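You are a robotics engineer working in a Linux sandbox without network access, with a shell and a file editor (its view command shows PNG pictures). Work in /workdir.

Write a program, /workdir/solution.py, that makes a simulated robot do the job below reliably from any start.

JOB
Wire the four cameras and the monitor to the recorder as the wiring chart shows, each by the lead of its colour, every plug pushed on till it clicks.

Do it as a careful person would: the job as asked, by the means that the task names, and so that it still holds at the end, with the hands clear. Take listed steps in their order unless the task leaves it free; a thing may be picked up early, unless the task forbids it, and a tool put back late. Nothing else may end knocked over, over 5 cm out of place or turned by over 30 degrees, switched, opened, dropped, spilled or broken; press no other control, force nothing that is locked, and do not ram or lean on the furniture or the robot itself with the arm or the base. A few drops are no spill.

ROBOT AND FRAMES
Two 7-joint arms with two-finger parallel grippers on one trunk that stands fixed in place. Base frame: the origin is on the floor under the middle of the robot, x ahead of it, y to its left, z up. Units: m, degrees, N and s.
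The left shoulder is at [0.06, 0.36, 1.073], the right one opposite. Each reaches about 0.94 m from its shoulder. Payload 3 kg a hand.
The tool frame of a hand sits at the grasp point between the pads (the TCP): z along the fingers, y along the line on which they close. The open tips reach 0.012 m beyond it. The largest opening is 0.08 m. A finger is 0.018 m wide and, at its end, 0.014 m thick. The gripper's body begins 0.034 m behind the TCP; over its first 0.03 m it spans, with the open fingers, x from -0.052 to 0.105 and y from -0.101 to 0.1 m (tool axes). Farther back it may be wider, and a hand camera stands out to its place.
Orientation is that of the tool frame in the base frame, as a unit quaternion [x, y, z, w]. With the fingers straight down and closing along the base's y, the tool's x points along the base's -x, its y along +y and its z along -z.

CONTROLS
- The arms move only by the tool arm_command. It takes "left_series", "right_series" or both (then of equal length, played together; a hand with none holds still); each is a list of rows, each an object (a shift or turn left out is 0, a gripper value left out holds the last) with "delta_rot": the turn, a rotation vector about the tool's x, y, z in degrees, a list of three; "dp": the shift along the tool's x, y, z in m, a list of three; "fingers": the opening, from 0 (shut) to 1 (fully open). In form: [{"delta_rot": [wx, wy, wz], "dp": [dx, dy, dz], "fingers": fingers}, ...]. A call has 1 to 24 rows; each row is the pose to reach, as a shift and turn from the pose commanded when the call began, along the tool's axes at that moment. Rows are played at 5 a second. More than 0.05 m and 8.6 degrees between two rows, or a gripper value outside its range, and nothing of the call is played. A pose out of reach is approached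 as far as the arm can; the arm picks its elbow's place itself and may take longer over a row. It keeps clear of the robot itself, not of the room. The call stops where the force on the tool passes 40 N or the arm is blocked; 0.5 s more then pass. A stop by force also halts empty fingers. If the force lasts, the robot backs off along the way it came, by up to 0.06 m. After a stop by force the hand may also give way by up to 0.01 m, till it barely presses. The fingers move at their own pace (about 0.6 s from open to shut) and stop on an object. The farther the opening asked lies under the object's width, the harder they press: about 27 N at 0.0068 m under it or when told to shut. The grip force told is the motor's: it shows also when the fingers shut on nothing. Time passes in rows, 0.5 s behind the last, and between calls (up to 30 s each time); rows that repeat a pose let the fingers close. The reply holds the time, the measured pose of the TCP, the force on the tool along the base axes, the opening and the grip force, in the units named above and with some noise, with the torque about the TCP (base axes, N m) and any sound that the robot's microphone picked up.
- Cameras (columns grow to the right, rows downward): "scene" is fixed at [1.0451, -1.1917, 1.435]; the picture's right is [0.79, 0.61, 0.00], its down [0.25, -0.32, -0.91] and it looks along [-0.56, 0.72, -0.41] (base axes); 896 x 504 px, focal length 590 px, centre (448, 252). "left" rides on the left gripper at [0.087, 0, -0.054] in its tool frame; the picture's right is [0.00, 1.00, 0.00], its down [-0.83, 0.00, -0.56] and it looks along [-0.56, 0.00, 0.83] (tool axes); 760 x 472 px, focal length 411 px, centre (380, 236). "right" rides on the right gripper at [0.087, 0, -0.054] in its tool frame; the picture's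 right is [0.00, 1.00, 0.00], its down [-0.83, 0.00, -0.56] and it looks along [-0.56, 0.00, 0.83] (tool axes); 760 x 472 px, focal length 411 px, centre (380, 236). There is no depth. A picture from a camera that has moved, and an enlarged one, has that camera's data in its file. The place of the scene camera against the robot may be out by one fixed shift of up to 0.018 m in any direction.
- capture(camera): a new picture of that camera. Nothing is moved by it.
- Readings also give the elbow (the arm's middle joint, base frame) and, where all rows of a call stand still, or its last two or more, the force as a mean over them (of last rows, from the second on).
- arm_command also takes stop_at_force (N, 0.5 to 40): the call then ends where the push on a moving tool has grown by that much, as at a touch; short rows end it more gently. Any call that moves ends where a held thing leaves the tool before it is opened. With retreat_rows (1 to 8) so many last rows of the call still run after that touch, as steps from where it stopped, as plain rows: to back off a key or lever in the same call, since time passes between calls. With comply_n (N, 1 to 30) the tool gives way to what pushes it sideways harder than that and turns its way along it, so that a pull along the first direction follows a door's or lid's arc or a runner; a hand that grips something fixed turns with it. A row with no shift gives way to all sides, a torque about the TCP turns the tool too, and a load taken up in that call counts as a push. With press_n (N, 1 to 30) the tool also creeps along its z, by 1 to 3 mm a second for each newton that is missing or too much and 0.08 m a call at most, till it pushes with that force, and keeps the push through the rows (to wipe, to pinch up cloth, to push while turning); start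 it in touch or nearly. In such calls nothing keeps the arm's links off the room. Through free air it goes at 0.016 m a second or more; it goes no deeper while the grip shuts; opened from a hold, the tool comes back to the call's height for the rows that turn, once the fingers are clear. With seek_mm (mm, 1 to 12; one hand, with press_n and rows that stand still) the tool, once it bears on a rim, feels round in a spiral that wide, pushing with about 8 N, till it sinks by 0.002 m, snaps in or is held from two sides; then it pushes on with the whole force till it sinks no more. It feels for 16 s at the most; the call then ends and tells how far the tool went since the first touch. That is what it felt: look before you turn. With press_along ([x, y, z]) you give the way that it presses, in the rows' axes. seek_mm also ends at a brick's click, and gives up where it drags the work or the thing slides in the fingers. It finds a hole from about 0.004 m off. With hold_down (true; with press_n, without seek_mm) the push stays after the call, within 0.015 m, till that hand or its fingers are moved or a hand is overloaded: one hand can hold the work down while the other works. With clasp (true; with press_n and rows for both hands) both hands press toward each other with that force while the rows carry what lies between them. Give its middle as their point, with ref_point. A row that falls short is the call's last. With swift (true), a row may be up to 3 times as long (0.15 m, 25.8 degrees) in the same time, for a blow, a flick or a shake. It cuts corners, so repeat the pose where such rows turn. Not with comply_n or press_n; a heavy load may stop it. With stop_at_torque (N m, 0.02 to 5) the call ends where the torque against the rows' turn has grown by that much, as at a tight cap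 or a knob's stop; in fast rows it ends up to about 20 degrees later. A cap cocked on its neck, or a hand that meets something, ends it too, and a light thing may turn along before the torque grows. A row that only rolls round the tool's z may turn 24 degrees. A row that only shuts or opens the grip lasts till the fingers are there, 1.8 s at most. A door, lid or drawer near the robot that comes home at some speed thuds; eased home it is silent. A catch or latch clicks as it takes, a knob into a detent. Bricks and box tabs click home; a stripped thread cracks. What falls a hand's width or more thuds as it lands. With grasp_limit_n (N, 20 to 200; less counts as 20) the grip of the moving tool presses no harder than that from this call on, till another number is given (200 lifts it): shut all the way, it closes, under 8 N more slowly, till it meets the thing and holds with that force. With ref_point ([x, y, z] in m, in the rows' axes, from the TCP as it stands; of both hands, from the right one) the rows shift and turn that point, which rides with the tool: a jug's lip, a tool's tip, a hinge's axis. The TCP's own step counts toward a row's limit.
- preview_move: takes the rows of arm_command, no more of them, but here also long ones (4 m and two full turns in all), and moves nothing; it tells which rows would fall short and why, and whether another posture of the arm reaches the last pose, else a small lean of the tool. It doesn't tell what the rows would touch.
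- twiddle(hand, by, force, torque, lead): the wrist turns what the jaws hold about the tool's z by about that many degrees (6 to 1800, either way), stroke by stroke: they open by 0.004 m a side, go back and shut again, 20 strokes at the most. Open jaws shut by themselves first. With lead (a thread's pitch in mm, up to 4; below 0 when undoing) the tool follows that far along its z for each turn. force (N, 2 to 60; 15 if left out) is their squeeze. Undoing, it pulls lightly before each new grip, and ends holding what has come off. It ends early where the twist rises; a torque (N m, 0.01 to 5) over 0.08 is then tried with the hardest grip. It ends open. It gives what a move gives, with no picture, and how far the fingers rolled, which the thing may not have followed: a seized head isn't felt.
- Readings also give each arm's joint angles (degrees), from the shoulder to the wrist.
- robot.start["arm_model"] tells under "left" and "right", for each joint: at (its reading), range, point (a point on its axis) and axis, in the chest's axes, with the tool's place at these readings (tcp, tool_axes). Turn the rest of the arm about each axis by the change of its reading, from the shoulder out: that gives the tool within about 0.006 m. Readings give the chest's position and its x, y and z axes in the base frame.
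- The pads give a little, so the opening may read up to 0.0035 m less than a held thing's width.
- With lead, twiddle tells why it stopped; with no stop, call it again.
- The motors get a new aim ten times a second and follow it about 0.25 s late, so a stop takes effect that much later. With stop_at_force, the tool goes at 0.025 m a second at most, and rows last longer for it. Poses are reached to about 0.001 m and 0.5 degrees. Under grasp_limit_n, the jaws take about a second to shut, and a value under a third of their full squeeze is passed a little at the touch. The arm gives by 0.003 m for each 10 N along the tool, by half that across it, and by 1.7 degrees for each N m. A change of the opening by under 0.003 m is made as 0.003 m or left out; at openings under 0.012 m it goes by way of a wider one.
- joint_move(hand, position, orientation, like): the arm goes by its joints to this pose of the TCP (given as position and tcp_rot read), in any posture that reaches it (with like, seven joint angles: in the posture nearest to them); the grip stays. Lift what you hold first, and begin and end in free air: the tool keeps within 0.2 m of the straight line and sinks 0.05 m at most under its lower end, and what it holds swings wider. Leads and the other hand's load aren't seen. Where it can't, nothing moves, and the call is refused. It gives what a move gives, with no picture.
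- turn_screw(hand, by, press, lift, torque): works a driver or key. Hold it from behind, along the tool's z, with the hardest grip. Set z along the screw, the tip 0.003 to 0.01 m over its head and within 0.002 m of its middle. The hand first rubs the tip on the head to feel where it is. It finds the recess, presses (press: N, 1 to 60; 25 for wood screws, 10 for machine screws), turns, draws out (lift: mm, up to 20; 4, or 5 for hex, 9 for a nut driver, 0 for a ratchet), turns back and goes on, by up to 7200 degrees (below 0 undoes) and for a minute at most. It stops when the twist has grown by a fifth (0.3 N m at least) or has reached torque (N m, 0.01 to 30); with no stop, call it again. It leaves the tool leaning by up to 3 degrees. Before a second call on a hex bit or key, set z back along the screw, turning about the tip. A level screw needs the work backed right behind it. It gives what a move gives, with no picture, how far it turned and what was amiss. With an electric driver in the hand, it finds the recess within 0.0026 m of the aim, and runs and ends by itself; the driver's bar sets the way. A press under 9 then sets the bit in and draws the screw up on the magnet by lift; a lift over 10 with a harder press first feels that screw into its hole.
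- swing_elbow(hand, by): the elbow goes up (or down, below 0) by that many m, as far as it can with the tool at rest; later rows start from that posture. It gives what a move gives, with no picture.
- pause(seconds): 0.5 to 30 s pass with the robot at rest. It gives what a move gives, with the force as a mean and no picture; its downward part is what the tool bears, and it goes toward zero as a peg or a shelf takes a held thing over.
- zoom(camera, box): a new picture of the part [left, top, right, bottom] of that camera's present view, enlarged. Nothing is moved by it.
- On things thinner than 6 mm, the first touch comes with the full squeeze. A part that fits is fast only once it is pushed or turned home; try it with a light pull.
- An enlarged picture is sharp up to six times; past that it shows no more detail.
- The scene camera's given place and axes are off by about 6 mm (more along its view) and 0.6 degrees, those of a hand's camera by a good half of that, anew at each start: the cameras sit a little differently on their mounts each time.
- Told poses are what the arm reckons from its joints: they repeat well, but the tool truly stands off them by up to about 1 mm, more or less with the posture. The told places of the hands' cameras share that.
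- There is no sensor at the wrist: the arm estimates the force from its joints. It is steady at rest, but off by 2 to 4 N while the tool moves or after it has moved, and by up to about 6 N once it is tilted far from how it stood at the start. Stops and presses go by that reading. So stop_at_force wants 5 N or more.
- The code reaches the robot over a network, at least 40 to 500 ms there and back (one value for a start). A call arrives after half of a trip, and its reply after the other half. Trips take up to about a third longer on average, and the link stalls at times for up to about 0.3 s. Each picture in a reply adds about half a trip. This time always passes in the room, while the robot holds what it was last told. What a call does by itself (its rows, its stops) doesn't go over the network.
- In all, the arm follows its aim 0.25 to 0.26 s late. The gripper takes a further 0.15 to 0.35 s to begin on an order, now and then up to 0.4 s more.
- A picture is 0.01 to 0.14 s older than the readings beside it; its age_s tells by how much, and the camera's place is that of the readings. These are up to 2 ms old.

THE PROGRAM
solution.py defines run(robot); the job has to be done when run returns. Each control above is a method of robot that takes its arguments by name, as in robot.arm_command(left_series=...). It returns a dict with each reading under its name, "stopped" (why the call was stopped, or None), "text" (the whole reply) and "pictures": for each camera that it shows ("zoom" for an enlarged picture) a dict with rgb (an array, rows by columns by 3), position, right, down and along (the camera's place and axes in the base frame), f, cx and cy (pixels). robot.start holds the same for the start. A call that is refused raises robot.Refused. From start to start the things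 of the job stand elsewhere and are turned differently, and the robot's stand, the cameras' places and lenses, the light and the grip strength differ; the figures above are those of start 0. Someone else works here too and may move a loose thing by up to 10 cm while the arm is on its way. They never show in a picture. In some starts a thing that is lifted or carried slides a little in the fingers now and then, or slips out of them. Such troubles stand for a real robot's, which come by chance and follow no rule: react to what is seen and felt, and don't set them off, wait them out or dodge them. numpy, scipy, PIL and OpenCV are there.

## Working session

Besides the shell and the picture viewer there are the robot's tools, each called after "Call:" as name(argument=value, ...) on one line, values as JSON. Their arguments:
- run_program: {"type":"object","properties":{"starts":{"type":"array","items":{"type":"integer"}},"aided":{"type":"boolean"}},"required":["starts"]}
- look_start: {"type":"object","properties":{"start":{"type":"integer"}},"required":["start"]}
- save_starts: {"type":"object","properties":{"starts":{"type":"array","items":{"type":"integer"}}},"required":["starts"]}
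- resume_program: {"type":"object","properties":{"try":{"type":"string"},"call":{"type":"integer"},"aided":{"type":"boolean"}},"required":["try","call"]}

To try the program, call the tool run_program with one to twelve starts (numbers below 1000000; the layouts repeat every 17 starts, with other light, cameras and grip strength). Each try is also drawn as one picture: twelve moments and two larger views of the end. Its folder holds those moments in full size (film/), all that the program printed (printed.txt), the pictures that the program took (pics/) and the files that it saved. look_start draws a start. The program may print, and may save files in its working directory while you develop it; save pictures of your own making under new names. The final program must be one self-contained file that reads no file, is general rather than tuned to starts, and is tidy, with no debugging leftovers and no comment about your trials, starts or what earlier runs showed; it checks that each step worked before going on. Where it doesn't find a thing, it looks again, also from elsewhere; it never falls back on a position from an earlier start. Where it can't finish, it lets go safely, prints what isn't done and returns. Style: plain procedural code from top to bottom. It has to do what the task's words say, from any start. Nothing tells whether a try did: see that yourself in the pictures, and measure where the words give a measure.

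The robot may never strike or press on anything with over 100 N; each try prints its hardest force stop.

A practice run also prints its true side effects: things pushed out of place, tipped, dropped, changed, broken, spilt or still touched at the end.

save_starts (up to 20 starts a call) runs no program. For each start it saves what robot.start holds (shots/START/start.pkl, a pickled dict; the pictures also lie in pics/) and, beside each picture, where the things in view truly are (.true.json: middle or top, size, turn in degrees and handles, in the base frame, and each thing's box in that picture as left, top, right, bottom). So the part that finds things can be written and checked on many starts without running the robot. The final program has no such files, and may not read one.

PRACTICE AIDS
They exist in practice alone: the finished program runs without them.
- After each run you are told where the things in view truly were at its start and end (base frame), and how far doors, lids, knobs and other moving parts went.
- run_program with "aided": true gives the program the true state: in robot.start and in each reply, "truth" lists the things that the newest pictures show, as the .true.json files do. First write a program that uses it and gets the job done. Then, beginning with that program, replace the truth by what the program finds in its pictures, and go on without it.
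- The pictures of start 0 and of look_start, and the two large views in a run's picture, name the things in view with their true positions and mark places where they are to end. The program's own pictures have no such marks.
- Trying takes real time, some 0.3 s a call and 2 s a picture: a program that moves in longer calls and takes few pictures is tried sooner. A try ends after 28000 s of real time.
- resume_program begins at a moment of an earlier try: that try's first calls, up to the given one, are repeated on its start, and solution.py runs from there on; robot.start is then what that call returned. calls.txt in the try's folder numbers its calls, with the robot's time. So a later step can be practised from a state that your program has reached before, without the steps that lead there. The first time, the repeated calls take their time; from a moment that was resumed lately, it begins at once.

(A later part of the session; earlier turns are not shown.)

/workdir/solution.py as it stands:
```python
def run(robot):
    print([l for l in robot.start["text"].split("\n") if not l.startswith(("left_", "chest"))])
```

```bash
cd /workdir && cp tmp/solution_029.py solution.py && md5sum solution.py && ls src dev tmp | head -120 && wc -l src/* && cat mk.sh
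```

```text
cf677397a4f3347e13198f4a2222e7a2  solution.py
dev:
base.py
e1.py
e2.py
e3.py
e4.py
log.py
refuse.py
trace.py

src:
a_head.py
b_move.py
c_see.py
d_board.py
e_chart.py
e_plugs.py
f_room.py
g_work.py
z_run.py

tmp:
S2017.pkl
a.png
b.png
br.sh
c1.py
c2.py
c3.py
cam.py
charts.pkl
collect.py
collect_charts.py
crop.py
ed.py
fit2.py
fp.py
fp0.pkl
fp1.pkl
fp2.py
hd.py
held.pkl
lay.py
lg.py
light.py
m0.png
m1.png
m2.png
m3.png
m4.png
mm.py
mont.py
o1
o2
p.py
pp.py
r1.py
r2.py
rb.py
reg.py
reg0.txt
reg1.txt
show.sh
sight.pkl
sm.py
sol_before_tidy.py
solution_029.py
src_007
src_008
src_015
src_017
src_018
src_021
src_026
src_029
sub.py
sv.py
t1.py
t10.py
t11.py
t12.py
t13.py
t14.py
t15.py
t16.py
t17.py
t18.py
t19.py
t2.py
t20.py
t21.py
t22.py
t23.py
t3.py
t4.py
t5.py
t6.py
t7.py
t8.py
t9.py
tc.py
wcol.py
wev.py
wf.pkl
white.pkl
yv.py
   50 src/a_head.py
  116 src/b_move.py
   51 src/c_see.py
  125 src/d_board.py
   90 src/e_chart.py
  235 src/e_plugs.py
  118 src/f_room.py
  425 src/g_work.py
  199 src/z_run.py
 1409 total
#!/bin/bash
# mk.sh [extra files...] : solution.py = src/*.py + extras
cd /workdir; cat src/[a-z]_*.py "$@" > solution.py; python -m py_compile solution.py
```

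```bash
cd /workdir && cat src/z_run.py && cat tmp/r2.py
```

```text
# -------------------------------------------------------------------------------------------------------------- the job

def drop_missing_plugs(view):
    """Forget the plugs that are no longer on their sockets."""
    body = lattice(np.arange(-0.012, 0.013, 0.002), np.arange(-0.014, 0.007, 0.002), [0.0])
    for name, colour in list(S["made"].items()):
        if cable_share(view, body + seat_of(name), [colour]) < 0.25:
            note_unplugged(name)


def is_apart(plug, plugs, distance):
    return all(np.linalg.norm(plug["centre"] - other["centre"]) > distance for other in plugs)


def missing_colours(plugs):
    return [colour for colour in COLOURS if sum(plug["colour"] == colour for plug in plugs) < free_ends(colour)]


def survey(aside):
    """Look over the table from this far aside. Gives the picture and the loose plugs, each with a picture of it.

    While plugs are missing, it looks from lower down on either side, and then closely at what may be one of them.
    """
    move(raised(S["at"], 0.12))
    views, plugs, doubtful = [], [], []
    for shift in ([0, 0, 0, 0, 0, 0], [0.2, -0.04, -0.14, 0, 5, 0], [-0.18, -0.04, -0.14, 0, 5, 0]):
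        move(shifted(OVERVIEW + shift, aside * np.array([-1.0, -1.0, 0.0])), opening=0.08, wait=1)
        views.append(look())
        if len(views) == 1:
            S["overview"] = views[0]
            note_other_things(views[0])
            drop_missing_plugs(views[0])
        for colour in COLOURS:
            for plug in find_plugs(views[-1], colour)[:free_ends(colour)]:
                plug = dict(fit_plug(views[-1:], plug, LYING), view=views[-1])
                if is_apart(plug, plugs, 0.012):
                    (plugs if plug["match"] > 0.45 else doubtful).append(plug)
        if not missing_colours(plugs):
            break
    checked = []
    for plug in sorted(doubtful, key=lambda item: -item["score"]):
        if plug["colour"] in missing_colours(plugs) and is_apart(plug, plugs + checked, 0.02) and len(checked) < 2:
            checked.append(plug)
            seen = look_closely(plug, plug["heading"], turns=(0.0,))
            if seen and is_apart(seen[1], plugs, 0.012):
                plugs.append(dict(seen[1], view=seen[0]))
    return views[0], plugs


def steps_for_plug(chart, view, plug, plugs, tilts):
    """The ways to go on with this loose plug, each with its cost."""
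    colour, steps, others = plug["colour"], [], [other for other in plugs if other is not plug]
    sockets = [name for name in chart[colour] if name not in S["made"]]
    twin = next((other for other in others if other["colour"] == colour), None)
    free = twin is not None and lies_free(view, plug, twin)
    for socket, twin_socket in zip(sockets, sockets[::-1]):
        plan = plan_grasp(plug["view"], plug, tilts[socket], others)
        if plan:
            step = {"do": "take", "socket": socket, "heading": plan[1][3], "cost": plan[0], "laying": None,
                    "limit": max(plan[0], 3.0) + 6.0 + 4.0 * failures_near(plug["centre"])}
            steps.append(step)
            if socket != twin_socket:
                cost, poses = plan_laying(view, colour, socket, twin_socket, others)
                drawing = plan_drawing(view, plug, twin, socket, twin_socket, others) if free else np.inf
                step["laying"] = poses if cost + 4.0 < drawing else None
                step["cost"] += 0.3 * min(cost + 4.0, drawing) + 0.002 * abs(poses[0][3] - step["heading"])
    if all(step["cost"] > 4.0 for step in steps):
        plan = plan_push(plug["view"], plug, others)
        if plan:
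            steps.append({"do": "push", "socket": None, "heading": plan[1][3], "cost": 2.0 + len(sockets) + plan[0]})
    return steps


def has_room(chart, view, lead, plugs, tilts, made):
    """Whether a plug of this lead could be taken or pushed, were there plugs on just these sockets."""
    real, S["made"] = S["made"], made
    found = any(steps_for_plug(chart, view, plug, plugs, tilts) for plug in lead)
    S["made"] = real
    return found


def keep_room_for(chart, view, lead, plugs, tilts, steps):
    """Put off the leads whose plugs would shut this one in by the board; if it is shut in, offer to take one off."""
    colours_with_steps = {step["colour"] for step in steps}
    if lead[0]["colour"] in colours_with_steps:
        for colour in colours_with_steps - {lead[0]["colour"]}:
            rest = [plug for plug in plugs if plug["colour"] != colour]
            shuts_in = not has_room(chart, view, lead, rest, tilts, S["made"] | dict.fromkeys(chart[colour], colour))
            for step in steps:
                step["cost"] += 40.0 * (shuts_in and step["colour"] == colour)
        return
    for socket, colour in S["made"].items():
        apart = min(abs(plug["centre"][0] - SOCKETS[socket]) for plug in lead)
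        without = {name: kind for name, kind in S["made"].items() if name != socket}
        if apart < 0.15 and has_room(chart, view, lead, plugs, tilts, without):
            steps.append({"do": "free", "socket": socket, "colour": colour, "place": seat_of(socket), "laying": None,
                          "cost": -20.0 + 50.0 * apart + 15.0 * failures_near(seat_of(socket))})


def choose_step(chart, view, plugs):
    """What to do next. A lead that is begun is finished first; of the others, those nearest the board come first,
    since a wired lead loops over what lies there."""
    steps, tilts = [], {socket: grasp_tilts(socket) for socket in SOCKETS if socket not in S["made"]}
    for plug in plugs:
        nearest = max(other["centre"][1] for other in plugs if other["colour"] == plug["colour"])
        rank = (-15.0 if free_ends(plug["colour"]) == 1 else -100.0 * nearest) + 3.0 * failures_near(plug["centre"])
        for step in steps_for_plug(chart, view, plug, plugs, tilts):
            steps.append(dict(step, plug=plug, colour=plug["colour"], place=plug["centre"], cost=rank + step["cost"]))
    for socket, colour in S["made"].items():
        if free_ends(colour) == 1:
            twin_socket = next(name for name in chart[colour] if name != socket)
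            steps.append({"do": "unplug", "socket": socket, "colour": colour, "place": seat_of(socket),
                          "laying": plan_laying(view, colour, socket, twin_socket, plugs)[1],
                          "cost": -6.0 + 4.0 * failures_near(seat_of(socket))})
    for colour in COLOURS:
        lead = [plug for plug in plugs if plug["colour"] == colour]
        if free_ends(colour) == 2 and lead and all(plug["centre"][1] > -0.09 for plug in lead):
            keep_room_for(chart, view, lead, plugs, tilts, steps)
    return min(steps, key=lambda step: step["cost"], default=None)


def do_step(step, view, plugs):
    held = None
    if step["do"] == "push":
        push_aside(step["plug"], step["heading"])
    elif step["do"] == "take":
        held = grasp(step["plug"], step["socket"], step["heading"], step["limit"])
    else:
        held = take_off(step["socket"])
    if held is not None:
        laid = step["laying"] is None or lift_out_and_lay(step["laying"])
        if step["do"] == "free" or not (laid and push_on(step["colour"], step["socket"], held)):
            put_down(view, step["colour"], held, plugs)
    if step["do"] != "take" or step["socket"] not in S["made"]:
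        S["failed"].append(step["place"])


def plugs_not_home():
    """Look closely along the row of sockets. Gives those whose plug stands out, sits askew or may have popped."""
    plugs = {}
    for group in (("DOOR", "YARD", "CH 1"), ("CH 2", "CH 3", "CH 4", "OUT"), ("GATE", "SHED", "MONITOR")):
        view = look_down_on(np.mean([seat_of(name) for name in group], 0), 90.0)
        plugs.update({name: seated_plug(view, name) for name in group if view and name in S["made"]})
    return [name for k, name in enumerate(sorted(plugs, key=lambda name: plugs[name]["centre"][1]))
            if plugs[name]["centre"][1] < SEATED_N - 0.003 or abs(plugs[name]["heading"] - 90.0) > 5.5 or k < S["pops"]]


def wire(chart):
    """Work until every plug is seen to be home or nothing more helps. Gives the sockets whose plugs are in doubt."""
    aside = 0.0
    for steps_left in range(40, -1, -1):
        view, plugs = survey(aside)
        step = choose_step(chart, view, plugs) if steps_left else None
        if step is None and steps_left and len(S["made"]) < len(SOCKETS) and aside < 0.05:
            aside += 0.03
            continue
        if step is None:
            loose = plugs_not_home()
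            if not loose or not steps_left:
                return loose
            step = {"do": "unplug", "socket": loose[0], "colour": S["made"][loose[0]], "place": seat_of(loose[0]),
                    "laying": None}
        do_step(step, view, plugs)
        aside = 0.0


def do_job():
    park_left_arm()
    if not find_board():
        return "Not done: the recorder and its sockets were not found; nothing is wired."
    chart = read_chart()
    if chart is None:
        return "Not done: the wiring chart could not be read; nothing is wired."
    print("Chart:", "; ".join(f"{device} to {socket} by {colour}" for colour, (device, socket) in chart.items()))
    loose = wire(chart)
    move(raised(S["at"], 0.12), OVERVIEW)
    left = [name for name in SOCKETS if name not in S["made"] or name in loose]
    return "Not done: no plug is home on " + ", ".join(left) + "." if left else "All ten plugs are home."


def let_go():
    """Set a plug that is still held down in front of the board, and lift the open hand."""
    if holds_plug():
        low = np.array([S["at"][0], -0.12, 0.018, S["at"][3], 10.0, 0.0])
        move(raised(low, S["at"][2]), raised(low, 0.06), step=0.02)
        move(low, step=0.004, stop_at_force=7.0)
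    move(S["at"], opening=OPENING)
    move(raised(S["at"], 0.2))


def run(robot):
    S.update(robot=robot, reply=robot.start, at=np.zeros(6), yaw=0.0, made={}, failed=[], pops=0)
    set_frame(TABLE_Z * UP, 0.0)
    try:
        print(do_job())
    except robot.Refused as refusal:
        let_go()
        left = [name for name in SOCKETS if name not in S["made"]]
        print(f"Not done: a call was refused ({refusal}); no plug is home on " + ", ".join(left) + ".")
exec(open('/workdir/tmp/rb.py').read().replace("exec(open('/workdir/solution.py').read())","exec(''.join(open(f).read() for f in sorted(glob.glob('/workdir/src/[a-z]_*.py'))))"))
import pickle
S.update(pickle.load(open('/workdir/tmp/S2017.pkl','rb')))
chart={'red':('GATE','CH 1'),'yellow':('DOOR','CH 2'),'green':('SHED','CH 3'),'blue':('YARD','CH 4'),'white':('MONITOR','OUT')}
order=[('DOOR','yellow'),('CH 2','yellow'),('SHED','green'),('CH 3','green'),('MONITOR','white'),('OUT','white'),('GATE','red'),('CH 1','red')]
ims=[]
for k,m in (('030',0),('097',2),('149',4),('193',6),('236',8)):
    S['made']=dict(order[:m])
    v=view_of(pic(f'/workdir/runs/029_start2017/pics/{k}_right'),S['mount'])
    S['overview']=v; note_other_things(v)
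    plugs=[dict(fit_plug([v],p,LYING),view=v) for c in COLOURS for p in find_plugs(v,c)[:free_ends(c)]]
    tilts={s:grasp_tilts(s) for s in SOCKETS if s not in S['made']}
    for p in plugs:
        oth=[o for o in plugs if o is not p]
        st=steps_for_plug(chart,v,p,plugs,tilts)
        if p['colour'] in('blue','green'): print(k,p['colour'],np.round(p['centre'],3),round(p['heading']),round(p['match'],2),[(s['do'],s['socket'],round(float(s['cost']),1)) for s in st])
        if p['colour']=='blue': print('      ',[tuple(np.round(push_length(v,p,p['heading']+s,oth),3).tolist()) for s in (90,-90,70,-70,110,-110)])
    import time; t=time.time(); st=choose_step(chart,v,plugs); print(round(time.time()-t,1),'  =>',st and (st['do'],st['colour'],st['socket'],round(st['cost'],1)))
    g=level_grid((-0.3,0.4),(-0.28,0.03),0.0,0.001); ims.append(sample(v['rgb'],project(v,g))[::-1])
cv2.imwrite('/workdir/tmp/a.png',np.vstack([np.hstack(ims[1:3]),np.hstack(ims[3:5])])[:,:,::-1])
```

```bash
cd /workdir && cat src/a_head.py src/b_move.py src/c_see.py src/f_room.py
```

```text
"""Wire four cameras and a monitor to a recorder as the wiring chart shows.

The right arm does the work. Places are given in the frame of the board that carries the devices: u along the row of
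sockets, n the way a plug is pushed on, h up from the table, with the origin under the tip of the middle socket.
A pose of the hand is (u, n, h, heading, tilt, roll): heading is the way its camera faces, counted from u toward n,
tilt swings the fingers that way and roll swings them to the left of it.
"""
from itertools import permutations, product

import cv2
import numpy as np
from scipy import ndimage
from scipy.optimize import least_squares, minimize
from scipy.spatial.transform import Rotation

# The board and its devices (m).
SOCKETS = {"DOOR": -0.230, "YARD": -0.150, "CH 1": -0.074, "CH 2": -0.037, "CH 3": 0.0, "CH 4": 0.037, "OUT": 0.074,
           "GATE": 0.150, "SHED": 0.230, "MONITOR": 0.322}
SOCKET_H = 0.0335
BOX_TOP = 0.067
TABLE_Z = 0.74
LABELS = ((-0.6, 0.0), (1.0, 1.48))  # the two labels of a row of the chart, in lengths of the stripe between them

# A plug: the radius of its coloured part along its axis from its middle; the metal sleeve ends 0.025 ahead.
PROFILE = [(-0.034, 0.0021), (-0.026, 0.0021), (-0.026, 0.003), (-0.017, 0.0045), (-0.012, 0.0072), (-0.0105, 0.008),
           (0.007, 0.008)]
PLUG_H = 0.008  # its axis above the table when it lies there
SEATED_N = -0.015  # its middle when it is home on a socket
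LYING = (0.003, 0.003, 1e-6, 8.0, 1e-3)  # how far a fit may move a level plug whose height is known
COLOURS = ("red", "yellow", "green", "blue", "white")

AREA = ((-0.42, 0.56), (-0.38, 0.06))  # where loose things are looked for, in u and n
SHOULDER = np.array([0.06, -0.36, 1.073])
CAMERA = np.array([0.087, 0.0, -0.054])  # in the tool's frame
OPENING = 0.027  # the opening that takes a plug from the table
RELEASE = 0.023  # the opening that lets a plug go between its neighbours
LEAD = 0.405  # from the hand to the far tip of a lead that hangs from it
HANGS_BEHIND = 0.055  # how far behind the hand it hangs
LEASH = 0.37  # how far behind the hand a lead's other plug is drawn over the table
HANGING_H = 0.445  # with the hand this high it swings clear of what lies on the table
OVERVIEW = np.array([0.05, -0.19, 0.40, 90.0, -10.0, 0.0])

FINGERS_DOWN = np.diag([-1.0, 1.0, -1.0])
UP = np.array([0.0, 0.0, 1.0])

# What is known during a run: the robot and its last reply; the board's frame (origin, yaw, axes); the camera's mount;
# the hand's pose (at); the last overview; the sockets with a plug on (made); where steps failed; pops; other things.
S = {}


# --------------------------------------------------------------------------------------------------------------- moving

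def tool_axes(heading, tilt=0.0, roll=0.0):
    """The tool's axes as columns; arrays of angles give a stack of them."""
    angles = np.stack(np.broadcast_arrays(heading, roll, np.negative(tilt)), -1)
    return Rotation.from_euler("ZXY", angles, degrees=True).as_matrix() @ FINGERS_DOWN


def way(heading):
    return np.array([np.cos(np.radians(heading)), np.sin(np.radians(heading)), 0.0 * heading])


def wrap(angle):
    return (angle + 180.0) % 360.0 - 180.0


def set_frame(origin, yaw):
    """Take this as the board's frame and restate the hand's pose in it."""
    near = S["at"][3] + S["yaw"] - yaw
    S["origin"], S["yaw"] = np.array(origin, float), yaw
    S["axes"] = Rotation.from_euler("z", yaw, degrees=True).as_matrix()
    S["at"] = measured_pose(near)


def measured_pose(near_heading):
    position = S["axes"].T @ (np.array(S["reply"]["right_position"]) - S["origin"])
    axes = S["axes"].T @ Rotation.from_quat(S["reply"]["right_tcp_rot"]).as_matrix()
    heading, roll, pitch = Rotation.from_matrix(axes @ FINGERS_DOWN).as_euler("ZXY", degrees=True)
    return np.r_[position, near_heading + wrap(heading - near_heading), -pitch, roll]


def rows_to(poses):
    axes = tool_axes(*S["at"][3:])
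    return [{"dp": (axes.T @ (pose[:3] - S["at"][:3])).tolist(),
             "delta_rot": Rotation.from_matrix(axes.T @ tool_axes(*pose[3:])).as_rotvec(degrees=True).tolist()}
            for pose in poses]


def steps_through(stations, step, turn):
    poses, last = [], S["at"]
    for station in stations:
        change = np.asarray(station, float) - last
        angle = np.hypot(abs(change[3]) + 0.5 * abs(change[4]), np.hypot(change[4], change[5]))
        count = int(max(1, np.ceil(np.linalg.norm(change[:3]) / step), np.ceil(angle / turn)))
        poses += [last + change * k / count for k in range(1, count + 1)]
        last = last + change
    return poses


def move(*stations, step=0.04, turn=8.0, opening=None, wait=0, **options):
    """Take the right hand through these poses. True if nothing stopped it."""
    poses = steps_through(stations, step, turn)
    poses += [poses[-1]] * wait
    for first in range(0, len(poses), 22):
        part = poses[first:first + 22]
        rows = rows_to(part)
        if opening is not None:
            rows = [dict(row, fingers=opening / 0.08) for row in rows]
        S["reply"] = S["robot"].arm_command(right_series=rows, **options)
        S["pops"] += S["reply"]["text"].count("pop")
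        S["at"] = part[-1]
        now = measured_pose(S["at"][3])
        astray = np.linalg.norm(now[:3] - S["at"][:3]) > 0.006 or np.abs(now[3:] - S["at"][3:]).max() > 3.0
        held_off = np.linalg.norm(S["reply"]["right_contact_force"]) > 6.0
        if S["reply"]["stopped"] or "press_n" in options or (astray and not held_off):
            S["at"] = now
        if S["reply"]["stopped"] or astray:
            return False
    return True


def move_exactly(*stations, **options):
    """As move, and what the hand then still misses of the last pose is made up."""
    if not move(*stations, wait=1, **options):
        return False
    now = measured_pose(S["at"][3])
    goal, S["at"] = S["at"], now
    if np.linalg.norm(now[:3] - goal[:3]) > 0.0005 or np.abs(now[3:] - goal[3:]).max() > 0.5:
        return move(goal, wait=1)
    return True


def along_glide(start, goal, shares):
    """The hand's poses at these shares of the way on which a hanging lead goes straight."""
    first, last = [shifted(pose, -HANGS_BEHIND * way(pose[3])) for pose in (start, goal)]
    return np.array([shifted(pose, HANGS_BEHIND * way(pose[3])) for pose in first + shares[:, None] * (last - first)])


def glide(goal):
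    """Carry a hanging lead to this pose. The speed changes over one period of its swing, so it comes to rest."""
    start = S["at"]
    length = np.linalg.norm(goal[:3] - start[:3] - HANGS_BEHIND * (way(goal[3]) - way(start[3])))
    rows = max(length / 0.025, abs(goal[3] - start[3]) / 7.0, 1.0)
    parts = int(np.ceil(rows / 17))
    shares = np.cumsum(np.convolve(np.ones(int(np.ceil(rows / parts))), np.ones(6)))
    return all(move(*along_glide(start, goal, (part + shares / shares[-1]) / parts)) for part in range(parts))


def shifted(pose, shift):
    return np.r_[pose[:3] + np.asarray(shift), pose[3:]]


def raised(pose, height):
    return shifted(pose, UP * max(0.0, height - pose[2]))


def park_left_arm():
    start = S["reply"]
    axes = Rotation.from_quat(start["left_tcp_rot"]).as_matrix()
    shift = axes.T @ (np.array([0.25, 0.62, 1.15]) - start["left_position"])
    turn = Rotation.from_matrix(axes.T @ tool_axes(60.0)).as_rotvec(degrees=True)
    count = int(min(24, max(np.linalg.norm(shift) / 0.045, np.linalg.norm(turn) / 8.0) + 1))
    S["reply"] = S["robot"].arm_command(left_series=[
        {"dp": (shift * k / count).tolist(), "delta_rot": (turn * k / count).tolist()} for k in range(1, count + 1)])


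# ------------------------------------------------------------------------------------------------------------- pictures

def view_of(picture, mount=np.zeros(6), origin=None, axes=None):
    """A picture with its camera in the board's frame, corrected for the way the camera sits on its mount."""
    origin, axes = (S["origin"], S["axes"]) if origin is None else (origin, axes)
    told = np.stack([picture["right"], picture["down"], picture["along"]], 1)
    return {"rgb": picture["rgb"], "f": picture["f"], "centre": np.array([picture["cx"], picture["cy"]]),
            "position": axes.T @ (picture["position"] + told @ mount[:3] - origin),
            "axes": axes.T @ told @ Rotation.from_rotvec(mount[3:]).as_matrix()}


def take_picture(camera="right", box=None):
    reply = S["robot"].capture(camera=camera) if box is None else S["robot"].zoom(camera=camera, box=box)
    return next(iter(reply["pictures"].values()))


def look(box=None):
    return view_of(take_picture(box=box), S["mount"])


def project(view, points):
    """Pixel coordinates, with the middle of the first pixel at 0."""
    local = (np.asarray(points) - view["position"]) @ view["axes"]
    return view["centre"] - 0.5 + view["f"] * local[..., :2] / np.maximum(local[..., 2:], 1e-3)


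def in_picture(view, pixels, border=0):
    height, width = view["rgb"].shape[:2]
    return ((pixels >= border) & (pixels <= np.array([width - 1, height - 1]) - border)).all(-1)


def behind_fingers(view, points):
    """Which points the open fingers may hide from a hand's camera."""
    local = (np.asarray(points) - view["position"]) @ view["axes"]
    return (local[..., 1] > 0.24 * local[..., 2]) & (np.abs(local[..., 0]) > 0.29 * local[..., 2])


def sample(image, pixels):
    pixels = np.asarray(pixels, np.float32)
    return cv2.remap(image, pixels[..., 0], pixels[..., 1], cv2.INTER_LINEAR, borderMode=cv2.BORDER_REPLICATE)


def level_grid(u_range, n_range, height, cell):
    u, n = np.meshgrid(np.arange(*u_range, cell), np.arange(*n_range, cell))
    return np.dstack([u, n, np.full(u.shape, height)])


def blur(image, sigma):
    return cv2.GaussianBlur(np.asarray(image, np.float32), (0, 0), sigma)


# ---------------------------------------------------------------------------------------------------- room for the hand

def lattice(xs, ys, zs):
    return np.stack(np.meshgrid(xs, ys, zs), -1).reshape(-1, 3)


def finger_points(opening):
    sides = opening / 2 + np.array([0.0, 0.007, 0.0145])
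    return np.vstack([lattice([-0.009, 0.0, 0.009], np.r_[sides, -sides], [0.012, -0.007]),
                      lattice([-0.0105, 0.0105], np.r_[sides + 0.012, -sides - 0.012], [-0.023])])


def body_points():
    """The gripper's body, the box on its front and the camera on its back, in the tool's frame."""
    width = np.linspace(-0.101, 0.101, 19)
    return np.vstack([lattice([-0.02, 0.0, 0.02], width, [-0.034]), lattice([-0.027, 0.027], width[::2], [-0.065]),
                      lattice([-0.032, 0.032], width[::2], [-0.1]),
                      lattice([-0.052, -0.035], [-0.017, 0.0, 0.017], [-0.044, -0.08]),
                      lattice([0.0905], [-0.013, 0.0, 0.013], [-0.036]),
                      lattice([0.069, 0.105], [-0.013, 0.0, 0.013], [-0.051])])


def placed(poses, points):
    return poses[:, None, :3] + np.einsum("kij,pj->kpi", tool_axes(*poses[:, 3:].T), points)


def fixed_boxes(without=None):
    """(u from, u to, n from, top) of all on the board that the hand has to keep off."""
    boxes = [(-0.28, 0.38, 0.011, 0.013), (-0.266, 0.368, 0.015, BOX_TOP), (-0.103, 0.103, 0.015, 0.071),
             (-0.26, -0.12, 0.035, 0.125), (0.12, 0.26, 0.035, 0.125), (0.27, 0.38, 0.075, 0.14)]
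    for name, u in SOCKETS.items():
        if name != without and name in S["made"]:
            boxes += [(u - 0.0085, u + 0.0085, SEATED_N - 0.026, 0.042), (u - 0.005, u + 0.005, -0.08, 0.035)]
        elif name != without:
            boxes.append((u - 0.005, u + 0.005, 0.0, 0.039))
    return boxes


def clearance(poses, opening, plugs=(), without=None):
    """For each pose, how far the hand stays off the board, the table, these plugs and whatever else stands about."""
    fingers = finger_points(opening)
    u, n, h = np.moveaxis(placed(poses, np.vstack([fingers, body_points()])), -1, 0)
    room = h[:, len(fingers):].min(1) - 0.003
    for u0, u1, n0, top in fixed_boxes(without):
        gaps = np.maximum([np.maximum(u0 - u, u - u1), n0 - n, h - top], 0.0)
        room = np.minimum(room, np.sqrt((gaps ** 2).sum(0)).min(1))
    for plug in plugs:
        axis, (u0, n0, h0) = way(plug["heading"]), plug["centre"]
        along = np.clip((u - u0) * axis[0] + (n - n0) * axis[1], -0.014, 0.019)
        gaps = np.sqrt((u - u0 - along * axis[0]) ** 2 + (n - n0 - along * axis[1]) ** 2 + np.maximum(h - h0, 0) ** 2)
        room = np.minimum(room, gaps.min(1) - 0.006)
    if "others" in S:
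        apart = ndimage.map_coordinates(S["others"], [(n - AREA[1][0]) / 0.002, (u - AREA[0][0]) / 0.002], order=1,
                                        mode="nearest")
        room = np.minimum(room, np.hypot(apart, np.maximum(h - 0.068, 0.0)).min(1) - 0.002)
    return room


def note_other_things(view):
    """Keep, for each spot of the table, how far it is from anything bulky that is neither a lead nor the board."""
    grid = level_grid(*AREA, 0.0, 0.002)
    known = np.maximum.reduce([seen_as(view, name, grid) for name in COLOURS + ("wood",)]) > 0.3
    red = sample(view["rgb"], project(view, grid))[..., 0]
    bright = known & (red > 0.68 * np.percentile(red[known], 60)) if known.any() else known
    bright = ndimage.binary_opening(ndimage.binary_closing(bright, np.ones((7, 7))), np.ones((9, 9)))
    labels, count = ndimage.label(bright)
    if count:
        largest = labels == 1 + np.bincount(labels.ravel())[1:].argmax()
        table = cv2.convexHull(np.argwhere(largest)[:, ::-1].astype(np.int32))
        inside = cv2.erode(cv2.fillConvexPoly(np.zeros(known.shape, np.uint8), table, 1), np.ones((7, 7))) > 0
        foreign = ~known & inside & in_picture(view, project(view, grid)) & ~behind_fingers(view, grid)
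        bulky = ndimage.binary_opening(foreign & ((grid[..., 1] < 0.0) | (grid[..., 0] > 0.42)), np.ones((10, 10)))
        S["others"] = 0.002 * ndimage.distance_transform_edt(~bulky) if bulky.any() else np.ones(known.shape)


def in_reach(poses):
    """Whether the wrist stays within the arm's length and the last joint within its range."""
    finger_axis = tool_axes(*poses[:, 3:].T)[:, :, 2] @ S["axes"].T
    flange = S["origin"] + poses[:, :3] @ S["axes"].T - 0.207 * finger_axis - SHOULDER
    along = (flange * finger_axis).sum(1)
    wrist = np.hypot(np.linalg.norm(flange - along[:, None] * finger_axis, axis=1) - 0.088, along)
    twist = poses[:, 3] + S["yaw"] - np.degrees(np.arctan2(flange[:, 1], flange[:, 0]))
    return (wrist < 0.711) & (twist > -118.0) & (twist < 210.0)


def usable_heading(heading, place):
    """The same heading, counted the way round that suits the wrist at this place."""
    outward = S["origin"] + S["axes"] @ place - SHOULDER
    middle = np.degrees(np.arctan2(outward[1], outward[0])) + 46.0 - S["yaw"]
    return middle + wrap(heading - middle)


def docking_pose(socket, held, roll, n=SEATED_N):
    """The pose that has the held plug in line with this socket, with its middle at n."""
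    axes = Rotation.from_euler("y", roll, degrees=True).as_matrix() @ tool_axes(90.0, held[3])
    heading, lean, pitch = Rotation.from_matrix(axes @ FINGERS_DOWN).as_euler("ZXY", degrees=True)
    return np.r_[np.array([SOCKETS[socket], n, SOCKET_H]) - axes @ held[:3], heading, -pitch, lean]


def docking_roll(socket, held):
    """The least roll about the plug with which the hand can push it home, or None."""
    rolls = np.arange(0.0, -28.0, -3.0)
    poses = np.array([docking_pose(socket, held, roll, SEATED_N + 0.002) for roll in rolls])
    good = in_reach(poses) & (clearance(poses, RELEASE - 0.002, without=socket) > 0.0015)
    return rolls[good.argmax()] if good.any() else None


def docking_line(socket, held):
    """The poses 0.05 and 0.032 before the socket, if need be with the plug a little off level, or None."""
    for slant in (0.0, 2.0, -2.0, 4.0, -4.0, 6.0):
        swing = (tool_axes(90.0, held[3]) - tool_axes(90.0, held[3] + slant)).T @ way(90.0)
        slanted = held + np.r_[0.022 * swing, slant]
        roll = docking_roll(socket, slanted)
        if roll is not None:
            return [docking_pose(socket, slanted, roll, n) for n in (-0.05, -0.032)]
    return None
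```

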